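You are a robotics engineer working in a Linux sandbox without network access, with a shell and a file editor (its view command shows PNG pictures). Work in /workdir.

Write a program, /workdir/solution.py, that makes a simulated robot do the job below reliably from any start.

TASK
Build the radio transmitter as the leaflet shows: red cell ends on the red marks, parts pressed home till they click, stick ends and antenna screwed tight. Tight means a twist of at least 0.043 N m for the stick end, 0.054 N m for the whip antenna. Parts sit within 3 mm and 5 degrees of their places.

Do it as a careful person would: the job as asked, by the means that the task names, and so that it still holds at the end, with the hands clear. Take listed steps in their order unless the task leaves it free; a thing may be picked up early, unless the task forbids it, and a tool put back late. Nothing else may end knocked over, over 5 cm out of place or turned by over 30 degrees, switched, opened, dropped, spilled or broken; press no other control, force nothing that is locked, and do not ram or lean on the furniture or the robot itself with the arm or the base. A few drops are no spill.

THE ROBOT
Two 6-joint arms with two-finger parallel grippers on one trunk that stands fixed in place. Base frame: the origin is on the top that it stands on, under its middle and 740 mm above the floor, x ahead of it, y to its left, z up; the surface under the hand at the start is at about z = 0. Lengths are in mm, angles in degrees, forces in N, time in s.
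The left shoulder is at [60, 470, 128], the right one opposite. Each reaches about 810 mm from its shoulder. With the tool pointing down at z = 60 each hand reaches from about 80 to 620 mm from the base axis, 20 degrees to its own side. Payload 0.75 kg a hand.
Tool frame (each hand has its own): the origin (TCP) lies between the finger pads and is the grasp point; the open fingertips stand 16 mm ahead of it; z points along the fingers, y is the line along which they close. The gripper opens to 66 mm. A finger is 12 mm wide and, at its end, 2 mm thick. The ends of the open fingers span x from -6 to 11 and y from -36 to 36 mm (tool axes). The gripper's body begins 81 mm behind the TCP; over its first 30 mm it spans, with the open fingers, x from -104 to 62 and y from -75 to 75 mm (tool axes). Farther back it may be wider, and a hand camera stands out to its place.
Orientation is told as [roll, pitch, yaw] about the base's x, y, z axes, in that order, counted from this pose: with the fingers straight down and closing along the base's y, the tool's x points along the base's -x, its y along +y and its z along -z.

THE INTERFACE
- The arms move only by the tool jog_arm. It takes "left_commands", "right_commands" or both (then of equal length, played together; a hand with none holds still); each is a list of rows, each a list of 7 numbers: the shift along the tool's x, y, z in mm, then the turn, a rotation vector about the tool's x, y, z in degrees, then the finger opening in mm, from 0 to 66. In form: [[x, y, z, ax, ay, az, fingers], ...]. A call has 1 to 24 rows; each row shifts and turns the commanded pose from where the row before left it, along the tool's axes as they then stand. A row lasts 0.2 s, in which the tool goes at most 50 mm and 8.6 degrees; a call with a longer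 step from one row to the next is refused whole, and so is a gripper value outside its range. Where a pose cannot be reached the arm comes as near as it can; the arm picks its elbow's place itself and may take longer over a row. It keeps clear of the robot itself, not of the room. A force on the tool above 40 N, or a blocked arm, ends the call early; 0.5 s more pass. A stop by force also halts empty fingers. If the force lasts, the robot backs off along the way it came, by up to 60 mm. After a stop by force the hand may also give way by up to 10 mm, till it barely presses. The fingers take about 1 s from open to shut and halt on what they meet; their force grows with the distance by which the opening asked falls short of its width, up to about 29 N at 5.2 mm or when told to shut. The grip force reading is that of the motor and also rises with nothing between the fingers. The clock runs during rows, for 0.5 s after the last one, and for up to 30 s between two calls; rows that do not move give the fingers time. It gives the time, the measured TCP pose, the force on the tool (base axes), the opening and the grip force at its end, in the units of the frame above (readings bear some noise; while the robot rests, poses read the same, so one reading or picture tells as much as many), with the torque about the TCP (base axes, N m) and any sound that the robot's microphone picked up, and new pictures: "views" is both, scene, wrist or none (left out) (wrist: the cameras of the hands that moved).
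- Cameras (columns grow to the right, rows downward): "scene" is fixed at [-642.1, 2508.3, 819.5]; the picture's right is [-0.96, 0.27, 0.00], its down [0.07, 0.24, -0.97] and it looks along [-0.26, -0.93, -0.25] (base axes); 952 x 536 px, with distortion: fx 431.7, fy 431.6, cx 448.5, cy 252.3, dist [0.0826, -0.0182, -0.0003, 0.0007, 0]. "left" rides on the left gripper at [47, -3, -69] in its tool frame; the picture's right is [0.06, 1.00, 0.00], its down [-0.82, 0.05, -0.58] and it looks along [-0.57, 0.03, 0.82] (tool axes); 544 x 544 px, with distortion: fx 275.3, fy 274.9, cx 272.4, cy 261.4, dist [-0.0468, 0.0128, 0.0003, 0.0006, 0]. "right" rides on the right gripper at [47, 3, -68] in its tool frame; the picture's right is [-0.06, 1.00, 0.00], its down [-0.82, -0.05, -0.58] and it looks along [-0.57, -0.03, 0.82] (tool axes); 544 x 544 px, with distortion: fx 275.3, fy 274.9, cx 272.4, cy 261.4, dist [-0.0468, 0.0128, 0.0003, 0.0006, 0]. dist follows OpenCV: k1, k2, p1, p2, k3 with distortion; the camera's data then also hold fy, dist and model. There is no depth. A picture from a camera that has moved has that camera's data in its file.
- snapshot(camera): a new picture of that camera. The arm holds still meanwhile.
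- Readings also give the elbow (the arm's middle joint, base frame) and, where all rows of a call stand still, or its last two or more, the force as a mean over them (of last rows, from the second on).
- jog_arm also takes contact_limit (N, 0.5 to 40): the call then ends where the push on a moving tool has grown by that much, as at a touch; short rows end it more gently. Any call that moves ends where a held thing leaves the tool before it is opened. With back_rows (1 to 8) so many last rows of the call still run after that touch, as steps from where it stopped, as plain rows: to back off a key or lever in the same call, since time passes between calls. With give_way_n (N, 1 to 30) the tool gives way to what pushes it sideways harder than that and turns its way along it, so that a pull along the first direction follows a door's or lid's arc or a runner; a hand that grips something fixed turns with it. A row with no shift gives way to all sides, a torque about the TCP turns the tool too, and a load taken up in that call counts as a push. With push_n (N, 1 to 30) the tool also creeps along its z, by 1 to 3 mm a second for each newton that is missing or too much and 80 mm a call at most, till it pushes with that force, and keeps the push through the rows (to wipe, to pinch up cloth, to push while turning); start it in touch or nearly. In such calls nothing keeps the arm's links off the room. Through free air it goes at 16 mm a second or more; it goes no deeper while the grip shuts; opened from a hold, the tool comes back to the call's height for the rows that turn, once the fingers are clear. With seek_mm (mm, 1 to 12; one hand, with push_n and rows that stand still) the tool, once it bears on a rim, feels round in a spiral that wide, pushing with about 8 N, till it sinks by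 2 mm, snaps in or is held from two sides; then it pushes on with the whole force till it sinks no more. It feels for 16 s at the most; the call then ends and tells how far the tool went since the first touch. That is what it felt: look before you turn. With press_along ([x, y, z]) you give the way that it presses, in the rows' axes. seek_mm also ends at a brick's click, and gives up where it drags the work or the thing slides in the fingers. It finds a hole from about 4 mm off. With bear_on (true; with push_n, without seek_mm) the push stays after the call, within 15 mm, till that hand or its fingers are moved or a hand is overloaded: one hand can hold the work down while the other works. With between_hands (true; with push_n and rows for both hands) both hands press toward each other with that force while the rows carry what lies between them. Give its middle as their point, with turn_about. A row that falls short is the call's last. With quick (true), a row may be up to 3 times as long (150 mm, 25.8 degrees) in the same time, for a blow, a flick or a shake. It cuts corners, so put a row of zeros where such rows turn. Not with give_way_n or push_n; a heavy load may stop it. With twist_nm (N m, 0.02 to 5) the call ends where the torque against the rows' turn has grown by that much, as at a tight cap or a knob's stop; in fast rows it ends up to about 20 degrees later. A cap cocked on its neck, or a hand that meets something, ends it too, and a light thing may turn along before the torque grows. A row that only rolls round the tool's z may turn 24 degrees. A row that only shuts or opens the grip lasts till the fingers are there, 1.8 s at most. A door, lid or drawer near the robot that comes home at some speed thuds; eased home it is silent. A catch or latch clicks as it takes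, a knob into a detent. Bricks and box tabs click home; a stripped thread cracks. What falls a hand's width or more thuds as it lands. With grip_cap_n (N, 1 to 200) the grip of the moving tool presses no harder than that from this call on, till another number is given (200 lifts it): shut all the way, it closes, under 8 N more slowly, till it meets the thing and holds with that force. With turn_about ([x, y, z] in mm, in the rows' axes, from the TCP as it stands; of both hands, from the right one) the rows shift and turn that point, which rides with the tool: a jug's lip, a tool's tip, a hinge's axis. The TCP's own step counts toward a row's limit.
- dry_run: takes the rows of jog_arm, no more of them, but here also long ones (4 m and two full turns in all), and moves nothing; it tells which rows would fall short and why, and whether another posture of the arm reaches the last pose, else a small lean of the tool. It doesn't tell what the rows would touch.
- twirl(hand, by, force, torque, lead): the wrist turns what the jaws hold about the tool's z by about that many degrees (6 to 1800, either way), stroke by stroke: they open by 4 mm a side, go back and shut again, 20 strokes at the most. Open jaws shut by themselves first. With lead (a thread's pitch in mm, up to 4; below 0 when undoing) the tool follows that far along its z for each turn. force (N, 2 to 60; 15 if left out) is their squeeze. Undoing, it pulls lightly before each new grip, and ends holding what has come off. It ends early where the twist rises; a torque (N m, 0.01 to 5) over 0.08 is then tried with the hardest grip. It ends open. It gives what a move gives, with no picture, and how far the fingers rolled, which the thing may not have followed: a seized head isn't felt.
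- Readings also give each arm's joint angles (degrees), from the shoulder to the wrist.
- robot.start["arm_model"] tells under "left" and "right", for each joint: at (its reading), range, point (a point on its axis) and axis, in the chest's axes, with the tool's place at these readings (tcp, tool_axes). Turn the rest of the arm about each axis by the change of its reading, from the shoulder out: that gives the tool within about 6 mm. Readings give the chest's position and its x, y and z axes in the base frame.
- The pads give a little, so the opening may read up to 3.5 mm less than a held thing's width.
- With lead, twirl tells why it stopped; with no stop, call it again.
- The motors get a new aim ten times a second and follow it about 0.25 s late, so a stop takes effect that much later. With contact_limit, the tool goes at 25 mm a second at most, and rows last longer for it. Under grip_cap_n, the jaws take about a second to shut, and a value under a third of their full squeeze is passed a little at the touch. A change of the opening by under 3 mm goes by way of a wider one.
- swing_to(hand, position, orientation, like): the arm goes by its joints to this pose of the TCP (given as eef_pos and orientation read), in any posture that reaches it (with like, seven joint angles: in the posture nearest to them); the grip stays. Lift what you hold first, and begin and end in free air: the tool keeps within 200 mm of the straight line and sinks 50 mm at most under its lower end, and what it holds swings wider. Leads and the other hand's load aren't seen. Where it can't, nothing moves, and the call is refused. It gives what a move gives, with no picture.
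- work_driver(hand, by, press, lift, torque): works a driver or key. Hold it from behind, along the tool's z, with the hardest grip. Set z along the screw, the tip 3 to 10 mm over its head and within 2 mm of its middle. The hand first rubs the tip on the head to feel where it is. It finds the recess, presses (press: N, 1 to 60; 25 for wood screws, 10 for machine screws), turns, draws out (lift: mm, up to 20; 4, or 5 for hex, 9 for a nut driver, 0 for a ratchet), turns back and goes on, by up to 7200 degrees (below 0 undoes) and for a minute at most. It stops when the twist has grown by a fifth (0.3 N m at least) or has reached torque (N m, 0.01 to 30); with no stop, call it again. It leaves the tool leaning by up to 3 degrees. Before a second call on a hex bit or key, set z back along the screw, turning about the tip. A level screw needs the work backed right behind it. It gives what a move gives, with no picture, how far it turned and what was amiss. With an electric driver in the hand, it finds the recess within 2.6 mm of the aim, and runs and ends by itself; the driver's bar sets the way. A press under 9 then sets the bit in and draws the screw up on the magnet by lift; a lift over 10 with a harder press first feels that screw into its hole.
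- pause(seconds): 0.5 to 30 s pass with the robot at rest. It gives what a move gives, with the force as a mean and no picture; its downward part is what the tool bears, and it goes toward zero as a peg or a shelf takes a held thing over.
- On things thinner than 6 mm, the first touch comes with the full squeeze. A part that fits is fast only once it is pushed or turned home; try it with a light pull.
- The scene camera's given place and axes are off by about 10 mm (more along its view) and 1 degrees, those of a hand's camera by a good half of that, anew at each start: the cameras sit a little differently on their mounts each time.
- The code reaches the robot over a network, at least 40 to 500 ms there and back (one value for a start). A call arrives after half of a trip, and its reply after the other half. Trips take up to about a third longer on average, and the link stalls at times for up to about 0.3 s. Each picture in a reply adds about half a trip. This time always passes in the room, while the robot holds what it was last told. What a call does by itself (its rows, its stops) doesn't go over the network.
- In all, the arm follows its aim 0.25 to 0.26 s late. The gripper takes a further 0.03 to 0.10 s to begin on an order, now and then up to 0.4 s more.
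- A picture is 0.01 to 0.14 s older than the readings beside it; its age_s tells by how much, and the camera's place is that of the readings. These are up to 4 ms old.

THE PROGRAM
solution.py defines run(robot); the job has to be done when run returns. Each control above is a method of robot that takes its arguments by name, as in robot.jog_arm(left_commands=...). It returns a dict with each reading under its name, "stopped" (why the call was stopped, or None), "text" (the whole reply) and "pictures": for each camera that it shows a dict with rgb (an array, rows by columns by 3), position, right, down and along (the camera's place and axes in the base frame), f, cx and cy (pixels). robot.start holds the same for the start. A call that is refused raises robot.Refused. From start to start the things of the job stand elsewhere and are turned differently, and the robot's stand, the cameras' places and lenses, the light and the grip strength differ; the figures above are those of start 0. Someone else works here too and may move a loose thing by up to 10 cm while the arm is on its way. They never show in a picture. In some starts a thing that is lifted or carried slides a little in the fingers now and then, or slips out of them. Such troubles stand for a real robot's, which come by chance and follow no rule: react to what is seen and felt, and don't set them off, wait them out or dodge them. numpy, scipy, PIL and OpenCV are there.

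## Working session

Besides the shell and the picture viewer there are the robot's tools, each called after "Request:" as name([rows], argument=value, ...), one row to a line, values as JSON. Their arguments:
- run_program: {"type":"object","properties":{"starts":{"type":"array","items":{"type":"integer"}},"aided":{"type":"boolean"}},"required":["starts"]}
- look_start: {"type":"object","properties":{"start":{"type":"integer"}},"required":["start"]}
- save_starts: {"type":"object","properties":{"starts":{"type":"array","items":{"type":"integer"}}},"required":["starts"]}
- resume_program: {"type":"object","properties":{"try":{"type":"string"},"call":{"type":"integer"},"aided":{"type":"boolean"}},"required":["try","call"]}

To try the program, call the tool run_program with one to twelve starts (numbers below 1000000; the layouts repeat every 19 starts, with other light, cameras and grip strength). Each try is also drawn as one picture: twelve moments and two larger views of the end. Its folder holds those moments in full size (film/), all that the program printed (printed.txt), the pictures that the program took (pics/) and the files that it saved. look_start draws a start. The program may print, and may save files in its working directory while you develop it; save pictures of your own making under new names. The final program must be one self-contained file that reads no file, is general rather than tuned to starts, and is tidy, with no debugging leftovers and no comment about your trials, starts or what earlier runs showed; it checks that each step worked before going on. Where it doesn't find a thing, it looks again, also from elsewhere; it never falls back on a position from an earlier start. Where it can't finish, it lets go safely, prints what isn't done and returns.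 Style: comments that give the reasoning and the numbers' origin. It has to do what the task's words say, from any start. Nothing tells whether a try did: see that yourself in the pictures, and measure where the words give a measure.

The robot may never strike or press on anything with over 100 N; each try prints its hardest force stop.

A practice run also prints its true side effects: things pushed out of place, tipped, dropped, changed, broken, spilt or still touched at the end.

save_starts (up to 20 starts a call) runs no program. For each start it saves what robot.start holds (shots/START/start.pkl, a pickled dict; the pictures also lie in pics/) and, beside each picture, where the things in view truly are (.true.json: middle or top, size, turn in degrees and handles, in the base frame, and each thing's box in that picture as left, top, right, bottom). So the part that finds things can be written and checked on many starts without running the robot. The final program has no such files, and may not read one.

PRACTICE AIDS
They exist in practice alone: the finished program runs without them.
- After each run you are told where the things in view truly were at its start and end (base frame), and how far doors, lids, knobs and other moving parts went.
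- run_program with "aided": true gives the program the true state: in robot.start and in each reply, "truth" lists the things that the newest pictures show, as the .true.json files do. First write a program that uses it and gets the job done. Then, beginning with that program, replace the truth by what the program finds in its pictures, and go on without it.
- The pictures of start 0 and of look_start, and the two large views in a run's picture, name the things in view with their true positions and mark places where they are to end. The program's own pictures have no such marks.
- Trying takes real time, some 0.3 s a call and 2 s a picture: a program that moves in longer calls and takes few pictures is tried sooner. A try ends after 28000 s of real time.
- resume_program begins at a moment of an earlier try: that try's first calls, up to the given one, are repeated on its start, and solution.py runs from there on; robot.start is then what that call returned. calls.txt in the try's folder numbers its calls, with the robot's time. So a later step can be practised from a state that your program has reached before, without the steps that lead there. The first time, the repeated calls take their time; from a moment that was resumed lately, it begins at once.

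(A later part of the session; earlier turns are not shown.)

```bash
cd /workdir; cat src/g_table.py src/h_plan.py
```

```text
# ---------------------------------------------------------------- what lies where

# The robot's own parts on the table, as blocks: x, y, yaw, half length, half width, height.
STAND = [(0, 0, 0, 58, 58, 48), (0, 0, 0, 36, 36, 400), (60, 470, 0, 85, 85, 180), (60, -470, 0, 85, 85, 180)]


@dataclass(eq=False)
class Part:
    kind: Kind
    pose: np.ndarray  # in the base frame; in the case's once it is fitted
    stance: Stance = None  # while it is loose

    def spot(self):
        """The level pose on the table at which it is loose."""
        pose = self.pose @ inverse(self.stance.rest)
        return level(*pose[:2, 3], 0, yaw_of(pose))

    def blocks(self, parent=np.eye(4)):
        pose, (length, width, height) = parent @ self.pose, self.kind.size
        x, y, z = pose[:3, 3]
        return [(x, y, yaw_of(pose), length / 2, width / 2, z + height), (x, y, 0, 4, 4, z + self.kind.top)]


def clearance(points, blocks):
    """The least distance of some points from some blocks; below 0 if one is inside."""
    x, y, yaw, half_x, half_y, top = np.transpose(blocks)
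    east, north = points[:, :1] - x, points[:, 1:2] - y
    cosine, sine = np.cos(np.radians(yaw)), np.sin(np.radians(yaw))
    out = np.stack([np.abs(east * cosine + north * sine) - half_x, np.abs(north * cosine - east * sine) - half_y,
                    points[:, 2:] - top])
    return (np.linalg.norm(np.maximum(out, 0), axis=0) + np.minimum(out.max(0), 0)).min()


class Table:
    """The case, the parts on it, the parts still loose and whatever else is in the way."""

    def __init__(self):
        self.case = None
        self.loose, self.fitted = [], []
        self.decoys = []  # taken for parts from afar, but not borne out from close by
        self.clutter = Clutter()

    def free_sites(self, kind):
        taken = [tuple(part.pose[:2, 3]) for part in self.fitted if part.kind is kind]
        return [site for site in kind.sites if site not in taken]

    def assembly(self):
        """The case's shape with the parts that are on it."""
        shape = Shape(CASE.spacing).add(CASE, np.eye(4))
        for part in self.fitted:
            shape.add(part.kind.shape, part.pose)
        return shape

    def see_case(self, picture, hider, hider_pose):
        """The case's pose as a close picture shows it, with the arm's present error in it."""
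        shape = self.assembly().add(hider, inverse(self.case) @ hider_pose, edges=False)
        view = inverse(picture.camera) @ self.case
        starts = search_edges(picture, shape, [view], grid((view[:3, 0], 8, 1), (view[:3, 1], 8, 1)), 3)
        fit = fit_edges(picture, shape, starts[0], spread((5, 5, 1), (0.1, 0.1, 2))) if starts else Fit(view)
        seen = picture.camera @ fit.pose
        keep('case', None, [(p.kind.name, p.pose) for p in self.fitted], fit.pose, None, None)  # DEV
        say('   case', fit.support, fit.votes, gap(self.case, seen))  # DEV
        if fit.support < 0.3:
            raise Trouble("the case is not where it was")
        self.case = level(*seen[:2, 3], 0, yaw_of(seen))
        return seen

    def blocks(self, without=None, on_case=False):
        """All that the hand must keep clear of; on the case, only what stands above its deck."""
        blocks = STAND + [block for part in self.loose if part is not without for block in part.blocks()]
        blocks += [block for part in self.fitted if part is not without for block in part.blocks(self.case)]
        if not on_case:
            blocks.append((*apply(self.case, 6 * Y)[:2], yaw_of(self.case), 95, 68, 40))
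        return np.array(blocks)

    def room(self, point, without=None):
        """The radius of the bare table round a point."""
        return min(clearance(np.array([[*point[:2], 0]]), self.blocks(without)), self.clutter.room(point))


def match(picture, stance, spots, span):
    """The best fit of a part near any of some level poses on the table."""
    def fit(start, rise, tilt):
        prior = spread((8, 8, rise), (0.1, tilt, 10 if stance.kind.symmetry else 0.05), inverse(stance.rest))
        return fit_edges(picture, shape, start, prior, reaches=(4, 2.5, 2))

    view = inverse(picture.camera)
    shape = stance.afar if picture.camera[2, 3] > 220 else stance.shape
    shifts = grid((view[:3, 0], span, 1.5), (view[:3, 1], span, 1.5))
    starts = search_edges(picture, shape, [view @ spot @ stance.rest for spot in spots], shifts, 2.5)
    best = max((fit(start, 0.25, 0.1) for start in starts), key=lambda one: one.support, default=Fit(view @ spots[0]))
    if stance.kind is CELL and starts:  # it may have rolled onto something thin; all else stands flat
        raised = fit(fit(best.pose, 4, 4).pose, 4, 4)
        if (picture.camera @ raised.pose)[2, 3] > 2 and raised.support > best.support + 0.03:
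            return raised
    return best


def examine(charts, stance, spot):
    """Judge a patch by its edges in the nearest picture, or one nearly as near: support and pose."""
    def remoteness(picture):
        corners = apply(inverse(picture.camera) @ spot, grid(*zip((X, Y), *[np.array(stance.size[:2]) / 2] * 2)) + Z * 9)
        return np.linalg.norm(corners[4]) / (picture.shows(picture.project(corners)).mean() ** 2 + 1e-3)

    period = stance.kind.symmetry or 10
    slim = stance.size[0] > 2 * stance.size[1]  # then the patch tells the yaw but for half a turn
    yaws = [half + yaw for half in range(0, period, 180) for yaw in range(-8, 9, 2)] if slim else range(0, period, 10)
    pictures = sorted((chart.picture for chart in charts), key=remoteness)
    fits = [(match(picture, stance, [spot @ level(0, 0, 0, yaw) for yaw in yaws], 9), picture)
            for picture in pictures[:2] if remoteness(picture) < 1.3 * remoteness(pictures[0])]
    return max(((fit.support, picture.camera @ fit.pose) for fit, picture in fits), key=lambda entry: entry[0])


def find_parts(charts, kinds, blocks):
    """Parts of these kinds, for which both colour and edges speak, outside the blocks."""
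    def vacant(pose, others):
        return clearance(pose[None, :3, 3], [*blocks, *(block for part in others for block in part.blocks())]) > 6

    parts = []
    for stance in STANCES:
        missing, sightings = kinds.count(stance.kind) - sum(part.kind is stance.kind for part in parts), []
        patches = [patch for chart in charts if missing for patch in chart.patches(stance.size, stance.colour)]
        for merit, spot in sorted(patches, key=lambda patch: -patch[0]):
            if len(sightings) < 8 and vacant(spot, parts + [part for _, part in sightings]):
                support, pose = examine(charts, stance, spot)
                sightings.append((merit * support * (support > 0.6), Part(stance.kind, pose, stance)))
        for score, part in sorted(sightings, key=lambda sighting: -sighting[0]):
            part.score = score  # DEV
            if missing and score > 0.28 and vacant(part.pose, parts):
                parts.append(part)
                missing -= 1
            elif score: say('    spare', stance.kind.name, round(score, 2), part.pose[:2, 3].round())  # DEV
    return parts


def find_case(picture, shape):
    """The case's pose in the base frame, or None.  The camera's pose may be off by some degrees."""
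    view, best = inverse(picture.camera), Fit(np.eye(4))
    shifts = grid((view[:3, 0], 28, 4), (view[:3, 1], 28, 4), (view[:3, 2], 20, 20))
    for _, spot in Chart(picture).patches((190, 136), None, 3):
        trials = [view @ spot @ level(0, 0, 0, half + yaw) for half in (0, 180) for yaw in range(-8, 9, 4)]
        for start in search_edges(picture, shape, trials, shifts, 4, 2):
            fit = fit_edges(picture, shape, start, spread(30, 6), reaches=(10, 6, 4, 2))
            best = fit if fit.votes > best.votes else best
    say('   find case', best.support, best.votes)  # DEV
    seen = picture.camera @ best.pose
    return level(*seen[:2, 3], 0, yaw_of(seen)) if best.support > 0.6 and best.votes > 100 else None


# ---------------------------------------------------------------- choosing arm and grasp

LEANS = (0, 10, -10, 20, -20, 30, -30)  # about the fingers' line of closing; 30 degrees add 100 mm of reach
PLAY = 5.0  # between each open finger and the part
RELAY_COST = 9.0  # of setting a part down for a second grasp: as much as leaning 30 degrees


@dataclass
class Grasp:
    kind: Kind
    arm: Arm
    yaw: float  # of the tool, in the part's frame
    lean: float

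    @property
    def width(self):
        return self.kind.size[1 if self.yaw % 180 == 0 else 0]

    @property
    def tool(self):
        """The tool's pose in the part's frame.  Round parts lie on the tool's axis, to be turned."""
        lowest_corner = 5 * abs(np.sin(np.radians(self.lean)))
        tips = self.kind.grip + lowest_corner
        tool = upright(0, 0, tips + TIP, self.yaw) @ frame(place=-X * PAD_MIDDLE * bool(self.kind.symmetry))
        return leaned(tool, Z * (tips + 3), tool[:3, 1], self.lean)


@dataclass
class Plan:
    cost: float
    grasp: Grasp
    goal: np.ndarray  # the part's pose there: in the case's frame, or in the base frame for a relay
    relay: bool = False


def grasps(kind, arm):
    leans = LEANS[:5] if kind is ANTENNA else LEANS  # or its top would touch the camera
    every = [Grasp(kind, arm, yaw, lean) for lean in leans for yaw in range(0, 360, 90 if kind.symmetry else 30)]
    return [grasp for grasp in every if grasp.width + 2 * PLAY <= OPEN]


def strain(grasp, pose, rise, blocks, clutter):
    """How awkward it is to hold a part at a pose, coming from so far above; infinite if it cannot be."""
    arm, tool = grasp.arm, pose @ grasp.tool
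    stretch, roll = max(arm.stretch(tool), arm.stretch(shifted(tool, Z * rise))), abs(arm.roll(tool))
    if not 200 < stretch < REACH - 3 or roll > 160:
        return np.inf
    points = apply(tool, gripper_points(grasp.width + 2 * PLAY))
    free = clearance(points, blocks)
    if free < -3:
        return np.inf
    return (max(stretch - 565, 0) / 25) ** 2 + (roll / 150) ** 4 + (max(7 - free, 0) / 2.5) ** 2 + clutter.risk(points)


def possible(grasp, pose, rise):
    return all(grasp.arm.posture(shifted(pose @ grasp.tool, Z * z)) is not None for z in (0, rise))


class Planner:
    """Finds the easiest way of a part to a site, directly or by way of a bare spot on the table."""

    def __init__(self, table, arms, part, site):
        self.table, self.arms, self.part, self.kind = table, arms, part, part.kind
        self.around, self.on_case = table.blocks(part), table.blocks(part, on_case=True)
        self.goals = [level(*site, self.kind.seat, yaw) for yaw in range(0, 360, self.kind.symmetry or 30)]
        self.rise = self.kind.rim - self.kind.seat + 4  # the part comes from over its site's rim
        self.ends = {}

    def end(self, grasp):
        """The cheapest way to stand at the site with a grasp."""
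        key = grasp.arm, grasp.yaw % (self.kind.symmetry or 30), grasp.lean
        if key not in self.ends:
            options = [(strain(grasp, self.table.case @ goal, self.rise, self.on_case, self.table.clutter), goal)
                       for goal in self.goals]
            self.ends[key] = grasp.yaw, sorted(options, key=lambda option: option[0])
        yaw, options = self.ends[key]
        for cost, goal in options:
            if cost < np.inf and possible(grasp, self.table.case @ goal @ level(0, 0, 0, yaw - grasp.yaw), self.rise):
                return cost, goal @ level(0, 0, 0, yaw - grasp.yaw)
        return np.inf, None

    def starts(self, pose):
        """The grasps for the part at a pose, with their costs, the cheapest first."""
        options = [(strain(grasp, pose, self.kind.lift, self.around, self.table.clutter), grasp)
                   for arm in self.arms for grasp in grasps(self.kind, arm)]
        return sorted([option for option in options if option[0] < np.inf], key=lambda option: option[0])

    def direct(self, pose):
        """Leaning costs most here: it makes it harder to press and to see."""
        best = Plan(np.inf, None, None)
        options = [(cost + (grasp.lean / 10) ** 2, grasp) for cost, grasp in self.starts(pose)]
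        for cost, grasp in sorted(options, key=lambda option: option[0]):
            if cost >= best.cost:
                break
            more, goal = self.end(grasp)
            if cost + more < best.cost and possible(grasp, pose, self.kind.lift):
                best = Plan(cost + more, grasp, goal)
        return best

    def spots(self, arms):
        """A few bare spots that are within easy reach of the arms."""
        radius = np.hypot(*self.kind.size[:2]) / 2
        ranked = []
        for spot in (300, 0, 0) + grid((X, 180, 15), (Y, 330, 15)):
            reach = max(np.linalg.norm((spot - arm.chain.shoulder)[:2]) for arm in arms)
            if reach < 640:
                spare = self.table.room(spot, self.part) - radius
                way = np.linalg.norm(spot - self.part.pose[:3, 3])
                if spare > 10:
                    ranked.append((max(reach - 530, 0) / 15 + max(40 - spare, 0) / 5 + way / 200, spot))
        chosen = []
        for _, spot in sorted(ranked, key=lambda entry: entry[0]):
            if len(chosen) < 3 and all(np.linalg.norm(spot - other) > 50 for other in chosen):
                chosen.append(spot)
        return chosen

    def relay(self):
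        best = Plan(np.inf, None, None)
        firsts = sorted(((cost + abs(grasp.lean) / 15, grasp) for cost, grasp in self.starts(self.part.pose)),
                        key=lambda option: option[0])
        firsts = list(islice(((cost, grasp) for cost, grasp in firsts if possible(grasp, self.part.pose, self.kind.lift)), 3))
        last = min(self.arms, key=lambda arm: distance(self.table.case @ self.goals[0], frame(place=arm.chain.shoulder)))
        for spot in self.spots([firsts[0][1].arm, last]) if firsts else []:
            for yaw in range(0, 360, 30) if self.kind.symmetry else [0]:
                onward = self.direct(level(*spot, yaw))
                for (cost, grasp), turned in product(firsts, [0] if self.kind.symmetry else range(0, 360, 30)):
                    pose = level(*spot, yaw + turned)
                    cost += RELAY_COST + onward.cost + strain(grasp, pose, self.kind.lift, self.around, self.table.clutter)
                    if cost < best.cost and possible(grasp, pose, self.kind.lift):
                        best = Plan(cost, grasp, pose, relay=True)
        return best

    def refuge(self, grasp):
        """Where a part that is held with this grasp is best put down."""
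        poses = [level(*spot, yaw) for spot in self.spots([grasp.arm]) for yaw in range(0, 360, 30)]
        return min(poses, key=lambda pose: strain(grasp, pose, self.kind.lift, self.around, self.table.clutter))

    def best(self):
        direct = self.direct(self.part.pose)
        return direct if direct.cost <= RELAY_COST + 1 else min(direct, self.relay(), key=lambda plan: plan.cost)
```

```bash
cd /workdir; cat src/i_hand.py
```

```text
# ---------------------------------------------------------------- handling a part

CRUISE = 100.0  # fingertips and loads travel this high: over the antenna (90 mm), the tallest thing near
PRESSES = (10, 18, 25, 31, 37)  # N; the clips take from 8 to 31, and the arm stops at 40


def travel(arm, target, load=None, **options):
    """Straight up, across above everything, and down to the target."""
    def aloft(pose):
        lowest = (pose @ load.pose)[2, 3] if load else apply(pose, Z * TIP)[2]
        return arm.pulled_in(shifted(pose, Z * max(CRUISE - lowest, 0)))

    arm.move(aloft(arm.pose), aloft(target), target, pace=(30, 45, 25), **options)


def withdraw(arm, kind):
    """Rise from round a part, and look back at it from above."""
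    rises = kind.lift / 2, kind.lift, kind.hover
    return arm.look(*(arm.leaned_out(shifted(arm.pose, Z * rise)) for rise in rises), pace=(8, 10, 20))


def press_until_snap(arm, point):
    """Press harder and harder until a clip is heard; then take the load off the arm."""
    for force in PRESSES:
        if "snap" in arm.sounds:
            break
        try:
            arm.bear(force, point)
        except Trouble:
            break  # the arm's own limit on force
        say('   press', force, apply(arm.pose, Z * TIP), 'F', np.array(arm.reply[arm.side + '_contact_force']), arm.sounds)  # DEV
    arm.bear(0, point)
    return "snap" in arm.sounds


class Load:
    """A part between the fingers."""

    def __init__(self, grasp, part):
        self.grasp, self.part, self.kind, self.arm = grasp, part, grasp.kind, grasp.arm
        # The pads centre the part and square it; only along them does it stay where it stood.
        ideal, standing = inverse(grasp.tool), inverse(self.arm.pose) @ part.pose
        self.pose = shifted(ideal, (standing - ideal)[:3, 3] * (1, 0, 1))  # in the tool's frame
        self.measured = False

    @property
    def place(self):
        return self.arm.pose @ self.pose

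    def held(self):
        return self.arm.opening == 0 and -4.5 < self.arm.width - self.grasp.width < 3

    def check(self):
        if not self.held():
            raise Trouble(f"the {self.kind.name} is not in the fingers")

    def see(self, picture, shape=None):
        """Measure how the part sits in the fingers.

        The first picture has the plain table behind it.  Over the case, edges behind the part can make
        it seem nearer than it is, so a later picture counts only if it shows a slide or a pivot.
        """
        self.check()
        shape, tool = shape or self.kind.shape, inverse(self.arm.chain.mount())
        axes = inverse(self.pose) @ frame(place=Z * (TIP - 4))
        about_pads = np.linalg.inv(carry(axes))

        def prior(shift, pivot):
            return about_pads.T @ spread((shift, 0.5, shift), (0.7, pivot, 1)) @ about_pads

        before = tool @ self.pose
        fit = fit_edges(picture, shape, before, prior(0.7, 2), reaches=(4, 2.5, 2))
        if fit.support < 0.6:
            trials = [tool @ leaned(self.pose, Z * (TIP - 4), Y, angle) for angle in range(-24, 25, 4)]
            for start in search_edges(picture, shape, trials, grid((tool[:3, 0], 8, 1), (tool[:3, 2], 9, 1.5)), 3):
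                other = fit_edges(picture, shape, start, prior(3, 5))
                fit = other if other.support > fit.support + 0.12 else fit
        was, now = (picture.project(apply(pose, Z * self.kind.size[2])) for pose in (before, fit.pose))
        moved = np.linalg.norm(now - was) > 1.8 or np.linalg.norm(gap(before, fit.pose)[3:]) * self.kind.size[0] > 110
        say('   held', fit.support, fit.votes, 'change', gap(before, fit.pose), 'vs ideal', gap(inverse(self.grasp.tool), inverse(tool) @ fit.pose), 'w', self.arm.width, 'SLID' * int(moved and self.measured))  # DEV
        if fit.support > 0.4 and (moved or not self.measured):
            self.pose, self.measured = inverse(tool) @ fit.pose, True
        keep('held', self.arm.side, self.kind.name, tool @ self.pose, self.arm.chain.mount(), self.arm.width)  # DEV

    def tool_for(self, place):
        return place @ inverse(self.pose)

    def lower(self, base, floor, stride=5.0):
        """Go down over a pose until the part stops or is at the floor.

        The force reading is too rough for a touch, but the arm is soft: a stride that is blocked
        presses with no more than some 2 N for each mm.
        """
        while (before := gap(base, self.place)[2]) > floor + 0.7:
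            wanted = max(before - stride, floor - 1.5)
            self.arm.move(self.tool_for(base @ level(0, 0, wanted)), pace=3, free=False)
            say('   lower to', wanted, gap(base, self.place), 'F', np.array(self.arm.reply[self.arm.side + '_contact_force']))  # DEV
            if before - gap(base, self.place)[2] < 0.4 * (before - wanted):
                return

    def release(self):
        self.arm.grip(self.grasp.width + 2 * PLAY)


def pick(part, grasp):
    """Take a part that has just been seen from above."""
    arm, lift = grasp.arm, part.kind.lift

    def over(height):
        return shifted(part.pose @ grasp.tool, Z * height)

    arm.move(over(lift), pace=10)
    arm.settle(over(lift), (2, 4, 2))
    arm.move(over(3), pace=8)
    arm.move(over(0), pace=8)
    arm.settle(over(0), (1, 1, 1))
    say('   down', np.array(arm.miss(over(0))))  # DEV
    arm.grip(0)
    return Load(grasp, part)


def set_down(load, goal):
    """Stand a part on the table, and return a picture of it from above."""
    arm = load.arm
    travel(arm, arm.pulled_in(load.tool_for(shifted(goal, Z * 20))), load, views="wrist")
    load.see(arm.picture())
    arm.move(load.tool_for(shifted(goal, Z * 5)), pace=6)
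    load.lower(goal, -4, stride=3.5)
    load.part.pose, load.part.stance = level(*load.place[:2, 3], 0, yaw_of(load.place)), STANDING[load.kind]
    arm.bear(0, load.place[:3, 3])  # or the arm would jump as it lets go
    load.release()
    return withdraw(arm, load.kind)


# ---------------------------------------------------------------- fitting a part

STROKE = 160.0  # the last joint turns this far each way for a screw; its stops are at 175
# The pads slip at about 0.006 N m for each N of squeeze.  A screw is run down with so light a grip
# that the jolt at its end cannot turn the case, and only then tightened, slowly and with a firm one.
LIGHT_GRIP, SNUG, FIRM_GRIP = 10.0, 0.035, 24.0
TIGHTER = 1.4  # the twist asked for over the twist needed


class Fitting:
    """One part on its way into its place on the case.  The goal is its pose there."""

    def __init__(self, table, arm, kind, goal):
        self.table, self.arm, self.kind, self.goal = table, arm, kind, goal
        self.below = shifted(goal, -Z * kind.seat)
        self.site = table.case @ self.below  # on the table under the goal, as this arm last saw it

    def among(self, pose):
        """The part's shape with all that can hide it at a pose over the site."""
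        shape = Shape(self.kind.shape.spacing).add(self.kind.shape, np.eye(4))
        return shape.add(self.table.assembly(), inverse(self.below @ pose), edges=False)

    def see(self, load):
        """Part and case are measured in one picture, so the arm's errors drop out between them."""
        picture = self.arm.picture()
        load.see(picture, self.among(inverse(self.site) @ load.place))
        self.site = self.table.see_case(picture, self.kind.shape, load.place) @ self.below
        say('  seen offset', gap(self.site, load.place))  # DEV
        return gap(self.site, load.place)

    def enter(self, load):
        """Line the part up just over its place and let it down; if it lands on the rim, start over."""
        def over(height):
            return load.tool_for(self.site @ level(0, 0, kind.rim + height))

        arm, kind = self.arm, self.kind
        travel(arm, arm.pulled_in(over(18)), load, views="wrist")
        self.see(load)
        for attempt in range(5):
            for height in (4.5, 4, 3.5):
                arm.move(over(height), pace=6, views="wrist")
                offset = self.see(load)
                if np.hypot(*offset[:2]) < 0.9 and abs(offset[5]) * kind.size[0] < 40:
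                    break
            arm.move(over(2.5), over(-2.5), pace=2.5, free=False)
            say('   peck', gap(self.site, load.place))  # DEV
            load.lower(self.site, kind.seat)
            arm.look()
            offset = self.see(load)
            highest = offset[2] + np.radians(abs(offset[3:5])) @ kind.size[1::-1] / 2
            if highest < kind.gate or "snap" in arm.sounds:
                say('  ENTERED', kind.name, attempt, highest)  # DEV
                return
            say('  BLOCKED', kind.name, highest)  # DEV
            arm.move(over(10), pace=6, free=False, rest=1)
        raise Trouble(f"the {kind.name} does not go into its place")

    def inspect(self, picture, heights):
        """The part's offset from its site, once let go, and how well the picture bears that out."""
        self.site = self.table.see_case(picture, self.kind.shape, self.site @ level(0, 0, heights[0])) @ self.below
        view, prior = inverse(picture.camera) @ self.site, spread((0.7, 0.7, 1.5), (1, 1, 1.5 if self.kind.symmetry else 0.1))
        fit = max((fit_edges(picture, self.among(level(0, 0, z)), view @ level(0, 0, z), prior, reaches=(3, 2, 2))
                   for z in heights), key=lambda one: one.support)
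        keep('left', None, self.kind.name, fit.pose, None, None)  # DEV
        say('  LEFT AT', self.kind.name, fit.support, fit.votes, gap(view, fit.pose))  # DEV
        return gap(view, fit.pose), fit.support

    def stance(self, tips, yaw):
        """The most upright pose in reach with the fingertips at a height over the site."""
        return self.arm.leaned_out(upright(*apply(self.site, Z * (tips + TIP)), yaw))

    def push_home(self, yaw):
        """Press on the part's top with both fingertips, next to its edges and clear of any knob."""
        arm, kind = self.arm, self.kind
        arm.opening = 3 if kind is CELL else kind.size[1] - 6
        top = kind.gate + kind.size[2]
        arm.move(self.stance(top + 12, yaw), self.stance(top + 4, yaw), pace=8)
        arm.settle(self.stance(top + 4, yaw), (1, 2, 2))
        for tips in np.arange(top, top + kind.seat - kind.gate - 3, -3):
            arm.move(self.stance(tips, yaw), pace=3, free=False)
            if apply(arm.pose, Z * TIP)[2] > tips + 2:
                break
        return press_until_snap(arm, apply(arm.pose, Z * TIP))

    def screw(self):
        """Come down round the part and turn it, stroke by stroke, till the twist rises."""
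        arm, kind, height, snug = self.arm, self.kind, self.kind.seat + 1, False
        arm.opening, yaw = kind.size[0] + 2 * PLAY, arm.bearing(self.stance(height, 0)) + STROKE
        hover = self.stance(height + kind.grip + kind.hover, yaw)
        travel(arm, hover, views="wrist")
        self.inspect(arm.picture(), (height, height - 3))
        arm.settle(self.stance(height + kind.grip + kind.hover, yaw), (2, 4, 2))
        arm.move(*(self.stance(height + kind.grip + rise, yaw) for rise in (kind.lift, kind.lift / 2, 0)), pace=8)
        for stroke in range(14):
            arm.opening = kind.size[0] + 2 * PLAY
            arm.spin(-STROKE, views="wrist")
            offset, support = self.inspect(arm.picture(), (height, height - 1.5))
            height = offset[2] if support > 0.5 else height
            target = self.stance(height + kind.grip, yaw)
            say('  centre', np.array(arm.miss(target)), lean_of(target))  # DEV
            arm.settle(target, (1.2, 2.5, 1.5), 2)
            arm.grip(0, FIRM_GRIP if snug else LIGHT_GRIP)
            arm.bear(2, apply(arm.pose, Z * TIP), rest=0)
            say('  gripped', arm.width, arm.reply[arm.side + '_gripper_force'], np.array(arm.miss(target)))  # DEV
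            if abs(arm.width - kind.size[0]) > 4:
                raise Trouble(f"the {kind.name} is not on its stud")
            if not snug:  # the thread is six turns long, so seven strokes should do
                snug = arm.spin(STROKE, 16, twist_nm=SNUG) or stroke > 6
            elif arm.spin(60 - STROKE, 3, twist_nm=TIGHTER * kind.twist):
                say('  TIGHT', stroke, arm.joints[5] * arm.clockwise + STROKE, np.array(arm.reply[arm.side + '_ft_torque']), arm.sounds)  # DEV
                arm.grip(kind.size[0] + 2 * PLAY)
                return
            else:
                snug = False
            say('  stroke', stroke, snug, arm.joints[5] * arm.clockwise + STROKE, np.array(arm.miss(target)), np.array(arm.reply[arm.side + '_ft_torque']), arm.sounds)  # DEV
        raise Trouble(f"the {kind.name} does not get tight")
```

```bash
cd /workdir; cat src/j_job.py; cat dev/full.py dev/proxy.py dev/x8.py
```

```text
# ---------------------------------------------------------------- the job

# Places to look from, as distance and angle from a shoulder.  They were chosen so that the two
# cameras together see every spot that a hand can reach at least twice.
LOOKOUTS = ((200, 15), (175, 40), (200, 80), (380, 75), (470, 55), (450, 15), (325, 25))
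# Views of the case that tell the arm's errors apart: turn of the hand, height and outward lean.
CALIBRATION_VIEWS = ((0, 160, 0), (80, 130, 0), (-80, 130, 0), (0, 125, 20), (150, 140, 5))


def lookout(arm, radius, angle, height=260):
    yaw = -np.sign(arm.chain.shoulder[1]) * angle
    x, y, _ = arm.chain.shoulder + radius * turn(Z * yaw) @ X
    return upright(x, y, height, yaw)


class Job:
    def __init__(self, robot):
        self.arms = [Arm(robot, side) for side in ("left", "right")]
        self.table = Table()
        self.load = None

    def park(self, arm):
        rest = lookout(arm, 230, 25, 200)
        if distance(arm.pose, rest) > 20:
            travel(arm, rest, rest=0)

    def call_up(self, arm):
        """One arm works at a time; the other waits at its own side."""
        for other in self.arms:
            if other is not arm:
                self.park(other)

    def look_from(self, arm, pose):
        self.call_up(arm)
        arm.opening = OPEN
        travel(arm, pose, views="wrist")
        return arm.picture()

    def find_tool(self, arm):
        """Measure how the camera sits on its mount, from the fingers in its pictures."""
        for angle in (25, 60, 0):
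            arm.opening = OPEN
            views = [(arm.look(lookout(arm, 230, angle, 200)), finger_shape(arm.width))]
            for opening in (40, 15):
                arm.grip(opening)
                views.append((arm.look(), finger_shape(arm.width)))
            fit = find_fingers(arm.chain, views)
            say(arm.side, 'fingers', fit.support)  # DEV
            if fit.support > 0.8:
                arm.chain.errors[MOUNT] = gap(arm.chain.given_mount, inverse(fit.pose))
                return fit
        raise Trouble(f"the {arm.side} camera does not show the fingers")

    def locate_case(self):
        for place, arm in product(((400, 55), (300, 45), *LOOKOUTS), self.arms):
            case = find_case(self.look_from(arm, lookout(arm, *place)), self.table.assembly())
            if case is not None:
                self.table.case = case
                return
        raise Trouble("the case is not to be found")

    def sight_case(self, arm, turned, height, lean):
        middle = apply(self.table.case, (0, 6, DECK))
        bearing = arm.bearing(upright(*middle, 0))
        pose = upright(*middle[:2], height, bearing + turned) @ frame(place=-10 * X)
        poses = (leaned(pose, middle, np.cross(turn(Z * bearing) @ X, Z), angle) for angle in range(lean, 45, 3))
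        pose = next((pose for pose in poses if arm.posture(pose) is not None), None)
        if pose is None:
            return Fit(np.eye(4))
        picture = self.look_from(arm, pose)
        trials = [frame(turn(Z * roll)) @ inverse(picture.camera) @ self.table.case for roll in range(-8, 9, 4)]
        starts = search_edges(picture, CASE, trials, grid((X, 48, 4), (Y, 48, 4), (Z, 15, 15)), 5)
        return max((fit_edges(picture, CASE, start, spread(30, 6), reaches=(12, 8, 5, 3, 2)) for start in starts),
                   key=lambda fit: fit.votes, default=Fit(np.eye(4)))

    def calibrate(self):
        """Learn each arm's errors from the case.  It must stand still meanwhile, or this starts over."""
        fingers = {arm.chain: self.find_tool(arm) for arm in self.arms[::-1]}
        for _ in range(3):
            self.locate_case()
            sights, misfits = [], [0]
            for arm, view in product(self.arms, CALIBRATION_VIEWS):
                fit = self.sight_case(arm, *view)
                if fit.support > 0.7:
                    sights.append((arm.chain, arm.joints, fit))
                    self.table.case, misfits = calibrate(sights, fingers, self.table.case)
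                    arm.take(arm.reply)
                say(arm.side, view, 'sight', fit.support, fit.votes, float(max(misfits)))  # DEV
            if max(misfits) < 2.5 and all(sum(sight[0] is chain for sight in sights) >= 3 for chain in fingers):
                return
        raise Trouble("the arms' readings and the pictures do not agree")

    def survey(self):
        """Find all parts that are still loose; where one is missing, look again from other places."""
        table, charts = self.table, []
        wanted = [kind for kind in LEAFLET for _ in table.free_sites(kind)]
        for further, aside, height in ((0, 0, 260), (-20, 12, 210), (15, -15, 230)):
            for arm, (radius, angle) in product(self.arms, LOOKOUTS):
                charts.append(Chart(self.look_from(arm, lookout(arm, radius + further, angle + aside, height))))
            table.loose = []
            table.loose = find_parts(charts, wanted, [*table.blocks(), *table.decoys])
            say('SURVEY', len(table.loose), len(wanted), *['%s %d,%d,%d %.2f;' % (p.kind.name, *p.pose[:2, 3], yaw_of(p.pose), p.score) for p in table.loose])  # DEV
            if len(table.loose) == len(wanted):
                break
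        table.clutter = Clutter(charts, table.blocks())

    def see_part(self, picture, part):
        """Measure a loose part from close by.  From afar its front may have been mistaken."""
        yaws = range(0, part.kind.symmetry or 90, 180 if part.kind is CELL else 15 if part.kind is BUTTON else 90)
        fit = match(picture, part.stance, [part.spot() @ level(0, 0, 0, yaw) for yaw in yaws], 12)
        keep('pick', None, part.kind.name, fit.pose, None, None)  # DEV
        say('   part', fit.support, fit.votes, gap(part.pose, picture.camera @ fit.pose))  # DEV
        if fit.support > 0.55:
            part.pose = picture.camera @ fit.pose
        return fit.support > 0.55

    def approach(self, part, grasp):
        """Hover over a part and measure it; tell whether it is still as it was planned for."""
        arm, planned = grasp.arm, part.pose
        hover = shifted(planned @ grasp.tool, Z * part.kind.hover)
        self.call_up(arm)
        arm.opening = grasp.width + 2 * PLAY
        travel(arm, arm.pulled_in(hover), views="wrist")
        if not self.see_part(arm.picture(), part):
            # Glare can blot it out, but not from another side as well.
            if not self.see_part(arm.look(arm.pulled_in(shifted(hover, Z * 25 + hover[:3, 0] * 35))), part):
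                self.table.decoys += part.blocks()
                raise Trouble(f"the {part.kind.name} is not where it was")
        change = gap(planned, part.pose)
        return np.hypot(*change[:2]) < 10 and abs(change[5]) < 12

    def fetch(self, kind):
        """Bring a part of this kind into a hand that can set it in its place; return its pose there."""
        table = self.table
        for _ in range(6):
            plan, part = min(((Planner(table, self.arms, part, site).best(), part) for part in table.loose
                              if part.kind is kind for site in table.free_sites(kind)),
                             key=lambda entry: entry[0].cost, default=(None, None))
            if part is None or plan.grasp is None:
                raise Trouble(f"no {kind.name} is within reach")
            say('PLAN', kind.name, part.pose[:2, 3], plan.grasp.arm.side, plan.grasp.yaw, plan.grasp.lean, plan.cost, 'relay' if plan.relay else '', plan.goal[:2, 3], yaw_of(plan.goal))  # DEV
            if not self.approach(part, plan.grasp):
                continue
            arm, load = plan.grasp.arm, pick(part, plan.grasp)
            load.check()
            self.load = load
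            load.see(withdraw(arm, kind))
            if not plan.relay:
                return plan.goal
            self.see_part(set_down(load, plan.goal), part)
            self.load = None
        raise Trouble(f"the {kind.name} does not get to the case")

    def install(self, kind):
        goal = self.fetch(kind)
        load, arm = self.load, self.load.arm
        fitting, arm.sounds = Fitting(self.table, arm, kind, goal), ""
        fitting.enter(load)
        if kind.twist or kind is GIMBAL:  # a gimbal has no clip: its bezel holds it
            arm.bear(0, load.place[:3, 3])
            home = True
        else:
            home = press_until_snap(arm, apply(load.place, Z * kind.grip))
        load.release()
        self.load = None
        self.table.loose.remove(load.part)
        fitting.inspect(withdraw(arm, kind), (kind.seat, kind.seat + 4))
        if kind.twist:  # the arm that can stand straightest over it
            arm = fitting.arm = min(self.arms, key=lambda one: max(one.stretch(upright(*fitting.site[:2, 3], 80, 0)), 585) - (one is arm))
            self.call_up(arm)
            fitting.screw()
            fitting.inspect(withdraw(arm, kind), (kind.seat - 2, kind.seat - 4))
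        if not home:
            say('  NO SNAP', kind.name)  # DEV
            home = fitting.push_home(yaw_of(fitting.site) + load.grasp.yaw)
            fitting.inspect(withdraw(arm, kind), (kind.seat, kind.seat + 4))
        say('  DONE', kind.name, home, arm.sounds)  # DEV
        self.table.fitted.append(Part(kind, goal))

    def put_down(self):
        load, self.load = self.load, None
        set_down(load, Planner(self.table, self.arms, load.part, load.kind.sites[0]).refuge(load.grasp))

    def recover(self):
        """After a step has failed: empty the hands and look at everything afresh."""
        if self.load and self.load.held():
            self.put_down()
        self.load = None
        self.locate_case()
        self.survey()

    def build(self):
        self.calibrate()
        self.survey()
        self.assemble()  # DEV

    def assemble(self):  # DEV
        for kind in LEAFLET:
            failures = 0
            while self.table.free_sites(kind):
                PROXY.save(self)  # DEV
                try:
                    self.install(kind)
                except Trouble as trouble:
                    print(f"Trouble: {trouble}.")
                    say('TROUBLE', trouble)  # DEV
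                    failures += 1
                    if failures > 2:
                        raise
                    self.recover()

    def finish(self):
        """Leave the hands empty and clear, and tell what is not done."""
        if self.load and self.load.held():
            self.put_down()
        for arm in self.arms:
            arm.grip(max(arm.opening, arm.width + 2 * PLAY))
            self.park(arm)
        missing = [kind.name for kind in LEAFLET for _ in self.table.free_sites(kind)]
        print("Not fitted: " + ", ".join(missing) + "." if missing else "The transmitter is built.")


def run(robot):
    job = Job(robot)
    for stage in job.build, job.finish:
        try:
            stage()
        except Trouble as trouble:
            print(f"Giving up: {trouble}.")
import traceback
_run=run
def run(robot):
    robot=Proxy(robot)
    try: _run(robot)
    except Exception: say(traceback.format_exc());raise
    say('END')
import pickle,time,sys
np.set_printoptions(precision=2,suppress=True,linewidth=190)
PROXY=None
def the_proxy(): return PROXY
class Proxy:
    def __init__(s,robot,n=0):
        global PROXY;PROXY=s
        s.r=robot;s.start=robot.start;s.Refused=robot.Refused;s.n=n;s.f=open('calls.pkl','wb');s.log=open('log.txt','w');s.t0=time.time();s.dump('start',{},robot.start)
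    def __reduce__(s): return the_proxy,()
    def dump(s,name,kw,r):
        r=dict(r)
        for k,p in (r.get('pictures') or {}).items():
            if k!='scene': cv2.imwrite(f'p{s.n:04d}_{k}.png',p['rgb'][...,::-1])
        r['pictures']={k:{a:b for a,b in p.items() if a!='rgb'} for k,p in (r.get('pictures') or {}).items()};pickle.dump((s.n,name,kw,r),s.f);s.f.flush()
    def say(s,*a):
        print('[%d %.0fs]'%(s.n,time.time()-s.t0),*[('%.2f'%x if isinstance(x,float) else x) for x in a],file=s.log);s.log.flush()
    def save(s,obj):
        with open(f'state{s.n}.pkl','wb') as f:
            p=pickle.Pickler(f);p.persistent_id=lambda o:o.name if isinstance(o,Kind) else str(STANCES.index(o)) if isinstance(o,Stance) else None;p.dump(obj)
        s.say('STATE saved')
    def __getattr__(s,name):
        def f(**kw):
            t=time.time();r=getattr(s.r,name)(**kw);s.n+=1;s.dump(name,dict(kw,real=time.time()-t,at=t-s.t0),r)
            if 'text' in r and (extra(r) or r.get('stopped')): s.say('   *',name,r.get('stopped'),extra(r))
            return r
        return f
def say(*a): PROXY.say(*a)
def keep(tag,*items):
    with open('fits.pkl','ab') as f: pickle.dump((PROXY.n,tag,*items),f)
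STD=('clock','chest','left_','right_','left joints','right joints','truth')
def extra(r): return [l for l in r['text'].split('\n') if not l.startswith(STD)]

def resume(robot,run,n):
    import glob
    robot=Proxy(robot,n);u=pickle.Unpickler(open(glob.glob(f'/workdir/runs/{run}*/state{n}.pkl')[0],'rb'));u.persistent_load=({k.name:k for k in LEAFLET}|{str(i):s for i,s in enumerate(STANCES)}).get
    return robot,u.load()
import traceback
def tq(arm): return np.array(arm.reply[arm.side+'_ft_torque']),np.array(arm.reply[arm.side+'_contact_force'])
def screw(self,load):
    arm,kind=self.arm,self.kind;height=gap(self.site,load.place)[2]
    for stroke in range(12):
        arm.grip(0,grip_cap_n=12)
        say('  gripped',arm.width,arm.reply[arm.side+'_gripper_force'],gap(self.site,arm.pose)[:3],*tq(arm))
        arm.move(shifted(arm.pose,-Z*1.0),pace=3,rest=0,free=False)
        j=arm.joints[5]
        st=arm.spin(160-arm.joints[5],16,twist_nm=1.4*kind.twist)
        say('  stroke',stroke,st,arm.joints[5]-j,gap(self.site,arm.pose)[:3],lean_of(arm.pose),arm.width,*tq(arm),arm.sounds)
        arm.grip(kind.size[0]+10)
        say('  opened',gap(self.site,arm.pose)[:3],*tq(arm))
        if st: 
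            self.stops=getattr(self,'stops',0)+1
            if self.stops==3: break
        arm.spin(-160-arm.joints[5],views='wrist')
        offset,support=self.inspect(arm.picture(),(height,height-1.5))
        height=offset[2] if support>.4 else height
        target=self.stance(height+kind.grip,yaw_of(arm.pose@frame(FINGERS_DOWN)))
        say('  centre',np.array(arm.miss(target)),lean_of(target))
        arm.settle(target,(0.7,1.5,1),2)
        say('  centred',np.array(arm.miss(target)))
    arm.grip(arm.opening,grip_cap_n=200)
def run(robot):
    robot,job=resume(robot,'020',330)
    try:
        for kind in (END,ANTENNA):
            goal=job.fetch(kind);load=job.load;arm=load.arm
            f,arm.sounds=Fitting(job.table,arm,kind,goal),''
            f.enter(load);arm.bear(0,load.place[:3,3]);robot.save((job,f))
            screw(f,load);job.load=None;job.table.loose.remove(load.part)
            f.inspect(withdraw(arm,kind),(kind.seat,kind.seat-3,kind.seat-6))
            job.table.fitted.append(Part(kind,goal));robot.save(job)
        for a in job.arms: job.park(a)
    except Exception: say(traceback.format_exc())
```

```bash
cd /workdir; cat dev/lg.sh; grep -n -B22 -A3 "out of reach" runs/022_start45/log.txt | cut -c1-200 | head -60; echo ------; grep -n -B22 -A3 "out of reach" runs/022_start46/log.txt | cut -c1-200 | head -60
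```

```text
#!/bin/bash
# compact log: lg.sh run [exclude-regex]
grep -v "STATE" /workdir/runs/$1*/log.txt | grep -v -E "${2:-   case|   down|   part|   held|\* jog}" | sed -E 's/change \[[^]]*\] vs ideal//; s/ +/ /g; s/\[ /[/g; s/^\[([0-9]+) [0-9]+s\]/\1/' | cut -c1-${3:-130}
253-[222 933s]    case 0.88 158.16 [ 0.3  -0.19  0.74 -0.14 -0.    0.03]
254-[222 933s]   seen offset [ 0.85 -0.75 33.49  0.12 -0.65  0.33]
255-[223 938s]    peck [-0.94  0.57 31.3  -0.25 -0.03 -0.2 ]
256-[224 942s]    lower to 26.30 [-0.81  0.59 30.79 -0.24  0.16 -0.21] F [ 1.3  6.1 -0.3]
257-[225 948s]    held 0.50 57.45 change [-0.22  0.07 -0.11 -0.01  0.83 -0.09] vs ideal [ 0.37  0.03  1.36  0.04 -1.24  0.47] w 16.20
258-[225 948s]    case 0.86 154.80 [-0.11  0.08  0.68 -0.13 -0.03  0.01]
259-[225 948s]   seen offset [-0.91  0.58 30.93 -0.26  1.02 -0.31]
260-[225 948s]   BLOCKED cell 31.55
261-[227 958s]    held 0.53 61.22 change [ 0.1  -0.01 -0.   -0.02 -0.21 -0.11] vs ideal [ 0.46  0.02  1.35  0.03 -1.44  0.36] w 16.20
262-[227 958s]    case 0.86 172.91 [-0.08  0.08  0.25 -0.07  0.03 -0.05]
263-[227 958s]   seen offset [-0.87  0.6  39.33  0.03  0.05 -0.11]
264-[228 965s]    held 0.55 63.60 change [ 0.01 -0.02  0.02  0.01  0.03  0.09] vs ideal [ 0.47  0.    1.38  0.04 -1.41  0.46] w 16.20
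265-[228 965s]    case 0.88 159.25 [-0.09 -0.4   0.55 -0.12  0.02  0.01]
266-[228 965s]   seen offset [-0.4   0.13 37.62 -0.   -0.01 -0.01]
267-[229 971s]    peck [ 0.98  0.09 30.73 -0.11 -0.31 -0.11]
268-[230 976s]    lower to 25.73 [ 1.03  0.1  26.94 -0.12 -0.51 -0.11] F [-2.2 -7.1 -1.9]
269-[231 980s]    lower to 21.94 [ 0.28  0.53 25.02 -0.01 -0.11 -0.14] F [ 0.5  6.3 -0.3]
270-[232 986s]    SLID
271-[232 986s]    held 0.54 57.26 change [-2.65 -0.24  0.34  0.13  5.28  0.57] vs ideal [-2.19 -0.26  1.65  0.14  3.87  1.03] w 16.20
272-[232 986s]    case 0.83 131.61 [ 0.08  0.52  0.67 -0.18  0.01 -0.04]
273-[232 986s]   seen offset [-2.55 -0.22 25.19  0.19  5.28  0.47]
274-[232 986s]   BLOCKED cell 28.21
275:[232 986s] TROUBLE a pose is out of reach
276-[233 995s]    held 0.73 84.49 change [ 1.22  0.29 -0.04 -0.11 -2.47 -0.95] vs ideal [-0.98  0.05  1.53  0.02  1.39  0.08] w 16.20
277-[235 1004s]    lower to 1.60 [ 2.94 -0.85  1.21 -0.28 -0.31 -0.25] F [-1.  -1.6  0.3]
278-[236 1008s]    lower to -2.29 [-1.33 -0.81  0.01 -0.25  0.39 -0.16] F [-1.2 -2.7  2.2]
------
203-[186 706s]    lower to 22.03 [ 0.28  0.28 24.59  0.07  0.12  0.04] F [0.5 0.9 6.2]
204-[187 708s]    lower to 19.59 [ 0.44  0.4  22.98  0.07  0.22  0.01] F [ 0.4 -0.7  6. ]
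205-[188 711s]    held 0.52 53.90 change [-0.15  0.05 -0.06 -0.    0.39 -0.08] vs ideal [ 0.98  0.52 -1.55 -0.   -0.27 -0.55] w 16.20
206-[188 711s]    case 0.95 119.52 [ 0.35 -0.08  0.23 -0.09  0.12 -0.09]
207-[188 711s]   seen offset [ 0.01  0.57 22.33  0.16  0.63  0.13]
208-[188 711s]   ENTERED cell 0 22.71
209-[189 714s]    * jog_arm None ['heard: snap']
210-[189 714s]    press 10 [278.38  24.41  26.85] F [-0.6 -0.1  3.3] snap
211-[192 722s]    case 0.85 284.62 [-0.16  0.38  0.02  0.04  0.09 -0.03]
212-[192 722s]   LEFT AT cell 0.58 61.72 [ 0.6   0.53 22.77 -0.17  0.26 -0.33]
213-[192 722s]   DONE cell True snap
214-[192 722s] STATE saved
215-[192 722s] PLAN cell [ 567.03 -269.4 ] right 180 -10 2.33  [-40. -42.] 0.00
216-[194 729s]    part 0.72 82.28 [-0.62 -0.31  0.17  0.    0.02  0.53]
217-[197 734s]    down [0.33 0.3  0.18]
218-[199 739s]    held 0.78 90.93 change [ 0.31  0.02  0.5  -0.01  0.4  -0.12] vs ideal [-0.4   0.02  1.58 -0.01  0.4  -0.12] w 16.20
219-[201 750s]    held 0.71 82.67 change [-1.16  0.08 -1.2  -0.    1.12  0.09] vs ideal [-1.56  0.11  0.39 -0.01  1.52 -0.02] w 16.20
220-[201 750s]    case 0.80 210.76 [ 0.32  0.12  1.13 -0.05 -0.14  0.1 ]
221-[201 750s]   seen offset [ 4.02 -0.69 49.01  0.12  1.46 -0.14]
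222-[202 753s]    held 0.66 76.26 change [-0.14  0.03 -0.15  0.01  0.14  0.02] vs ideal [-1.7   0.14  0.24 -0.    1.66 -0.01] w 16.20
223-[202 753s]    case 0.74 165.04 [ 0.01 -0.17  1.01 -0.05 -0.08 -0.18]
224-[202 753s]   seen offset [ 2.36 -0.28 38.48  0.    0.12  0.27]
225:[202 753s] TROUBLE a pose is out of reach
226-[203 760s]    held 0.75 87.05 change [ 0.68 -0.08  0.7   0.   -0.72  0.  ] vs ideal [-1.    0.05  0.92 -0.    0.94 -0.01] w 16.20
227-[205 765s]    lower to 1.93 [ 0.86  0.1   2.51  0.07 -0.24  0.07] F [0.8 0.3 1.4]
228-[206 767s]    lower to -0.99 [0.08 0.08 0.06 0.09 0.06 0.02] F [-0.3 -0.8  6.3]
```

```bash
cd /workdir; cat dev/mv.py; grep -h "SURVEY\|spare" runs/022_start43/log.txt | cut -c1-600; cat dev/t16.py; cat dev/sv.py
```

```text
from held import *
def moves(pat):
    out={}
    for run in sorted(glob.glob('/workdir/runs/'+pat+'*')):
        for f in fits(run):
            if f[1]=='move': out.setdefault((run.split('/')[-1],f[2]),[]).append(dict(f[3],n=f[0]))
    return out
if __name__=='__main__':
    M=moves('022');pickle.dump(M,open('/workdir/tmp/moves.pkl','wb'))
    for key,ms in M.items():
        o=[]
        for j in range(6):
            r=[[],[]]
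            for m in ms:
                d=m['joints'][j]-m['before'][j]
                if m['free'] and m['rest']>=3 and abs(d)>.15 and (d>0)==m['rising'][j]: r[int(d>0)].append(m['aims'][-1][j]-m['joints'][j])
            o.append('%5.2f±%.2f %5.2f±%.2f'%(np.median(r[0]),np.std(r[0]),np.median(r[1]),np.std(r[1])))
        sm=[m['miss'] for m in ms if m['free'] and m['rest']>=3 and abs(m['goal']-m['before']).max()<4]
        print(key[0][-2:],key[1][0],' | '.join(o[:5]),'miss',np.mean(sm,0)[:2])
[45 253s]     spare stick end 0.19 [ 461. -358.]
[45 253s] SURVEY 14 15 cover 458,69,87 0.99; bezel 200,223,46 0.43; screen 482,211,-48 0.75; gimbal 170,84,21 0.93; gimbal 382,214,58 0.91; cell 239,-205,46 0.82; cell 144,-43,-165 0.71; antenna 498,-190,0 0.82; wheel 414,-208,0 0.97; wheel 643,-199,0 0.95; button 214,-25,60 0.71; button 493,-63,103 0.70; stick end 208,-76,0 0.91; stick end 439,-102,0 0.91;
[61 357s]     spare antenna 0.53 [ 499. -190.]
[61 359s] SURVEY 14 15 cover 458,69,87 0.99; bezel 200,224,46 0.36; screen 481,210,-48 0.81; gimbal 170,83,22 0.94; gimbal 382,213,59 0.85; cell 239,-206,46 0.77; cell 144,-43,-165 0.77; antenna 498,-190,0 0.80; wheel 415,-207,0 0.93; wheel 643,-197,0 0.93; button 494,-64,106 0.72; button 215,-25,58 0.72; stick end 208,-76,0 0.91; stick end 439,-102,0 0.91;
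[77 440s]     spare cover 0.34 [561. -44.]
[77 456s] SURVEY 14 15 cover 458,69,87 0.99; bezel 200,223,46 0.43; screen 481,210,-48 0.81; gimbal 170,83,22 0.94; gimbal 381,214,58 0.69; cell 238,-206,46 0.83; cell 144,-43,-165 0.77; antenna 498,-190,0 0.85; wheel 414,-208,0 1.00; wheel 643,-197,0 0.93; button 215,-25,58 0.72; button 493,-66,103 0.69; stick end 439,-102,0 0.91; stick end 208,-76,0 0.86;
[192 865s] SURVEY 10 10 cover 458,69,87 0.99; bezel 204,329,58 0.48; bezel 200,223,46 0.41; gimbal 382,214,58 0.93; gimbal 170,83,21 0.92; cell 93,158,-165 0.83; cell 238,-205,46 0.82; antenna 498,-190,0 0.83; stick end 208,-76,0 0.91; stick end 439,-100,0 0.90;
[263 1196s] SURVEY 6 8 bezel 200,223,46 0.42; gimbal 382,214,58 0.93; gimbal 170,83,22 0.92; antenna 498,-190,0 0.82; stick end 208,-76,0 0.92; stick end 440,-103,0 0.91;
[279 1269s] SURVEY 6 8 bezel 201,224,46 0.37; gimbal 170,83,22 0.94; gimbal 382,214,58 0.85; antenna 498,-189,0 0.79; stick end 208,-76,0 0.92; stick end 440,-103,0 0.91;
[295 1341s] SURVEY 7 8 cover 561,-44,89 0.32; bezel 200,223,46 0.43; gimbal 170,83,22 0.94; gimbal 381,214,58 0.69; antenna 498,-190,0 0.81; stick end 439,-102,0 0.89; stick end 207,-76,0 0.78;
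[312 1415s] SURVEY 6 8 bezel 200,223,46 0.41; gimbal 382,214,58 0.92; gimbal 170,83,22 0.92; antenna 498,-190,0 0.82; stick end 440,-103,0 0.93; stick end 208,-76,0 0.91;
[328 1490s]     spare antenna 0.52 [ 499. -190.]
[328 1490s] SURVEY 6 8 bezel 201,224,46 0.36; gimbal 170,83,22 0.94; gimbal 382,213,58 0.84; antenna 498,-190,0 0.79; stick end 440,-103,0 0.93; stick end 208,-76,0 0.92;
[344 1570s]     spare stick end 0.28 [ 441. -375.]
[344 1570s] SURVEY 6 8 bezel 200,223,46 0.41; gimbal 170,83,22 0.94; gimbal 382,214,58 0.75; antenna 498,-190,0 0.82; stick end 439,-102,0 0.92; stick end 208,-76,0 0.82;
from sv import *
import core
core.say=lambda *a:LOG.append(a[1:]);LOG=[]
NM=dict(NAMES);NM['stick end']='stick end';ims=[]
for s in map(int,sys.argv[1:]):
    t0=time.time();job,P,T,C=load(s);c=[t for t in T if 'case' in t['name']][0];off=apply(job.table.case,6*Y)[:2]-c['centre'][:2];charts=[Chart(p) for p in P];tb=job.table
    parts=find_parts(charts,[k for k in LEAFLET for _ in k.sites],tb.blocks());o=[]
    for p in parts:
        t=min((t for t in T if NM.get(t['name'])==p.kind.name),key=lambda t:np.hypot(*(p.pose[:2,3]-off-t['centre'][:2])));d=np.hypot(*(p.pose[:2,3]-off-t['centre'][:2]));y=abs(wrapped(yaw_of(p.pose)-t['yaw'],p.kind.symmetry or 1))
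        if d>8 or y>8 or p.score<(.6 if p.kind in(END,WHEEL) else .4): o.append('%s d%.0f y%.0f s%.2f'%(p.kind.name,d,y,p.score))
    t1=time.time()-t0;tb.loose=parts;cl=Clutter(charts,tb.blocks());ims.append(cv2.resize(np.dstack([np.clip(cl.free*3,0,120),np.clip(cl.heights*2.5,0,255),(cl.heights>30)*150]).astype(np.uint8)[::-1,::-1],None,fx=.5,fy=.5,interpolation=cv2.INTER_AREA))
    print(s,'%.0fs'%t1,[k.name for k in LEAFLET if sum(p.kind is k for p in parts)<len(k.sites)],o,[(a,float(b),*c.tolist()) for a,b,c in LOG if b>.25]);LOG.clear()
from see import *
def load(s):
    run=glob.glob(f'/workdir/runs/01[89]_start{s}')[0];u=pickle.Unpickler(open(run+'/state37.pkl','rb'));u.persistent_load=KINDS.get
    sys.modules['prog'].the_proxy=lambda:None;job,views=u.load();C={c[0]:c for c in calls(run)};P=[];A={a.side:a for a in job.arms}
    for n,side,q,w in views:
        a=A[side];p=Picture(C[n][3]['pictures'][side]);p.camera=a.chain.true(q)@a.chain.mount();mask_fingers(p,inverse(a.chain.mount()),w);P.append(p)
    T={}
    for c in C.values():
        for t in c[3].get('truth') or []: T[t['name'],tuple(t['centre'])]=t
    return job,P,list(T.values()),C
if __name__=='__main__':
    job,P,T,C=load(int(sys.argv[1]));mont([cv2.resize(draw(p,[],1,gam=1),None,fx=.6,fy=.6,interpolation=cv2.INTER_AREA) for p in P],5,'/workdir/tmp/a.png')
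```

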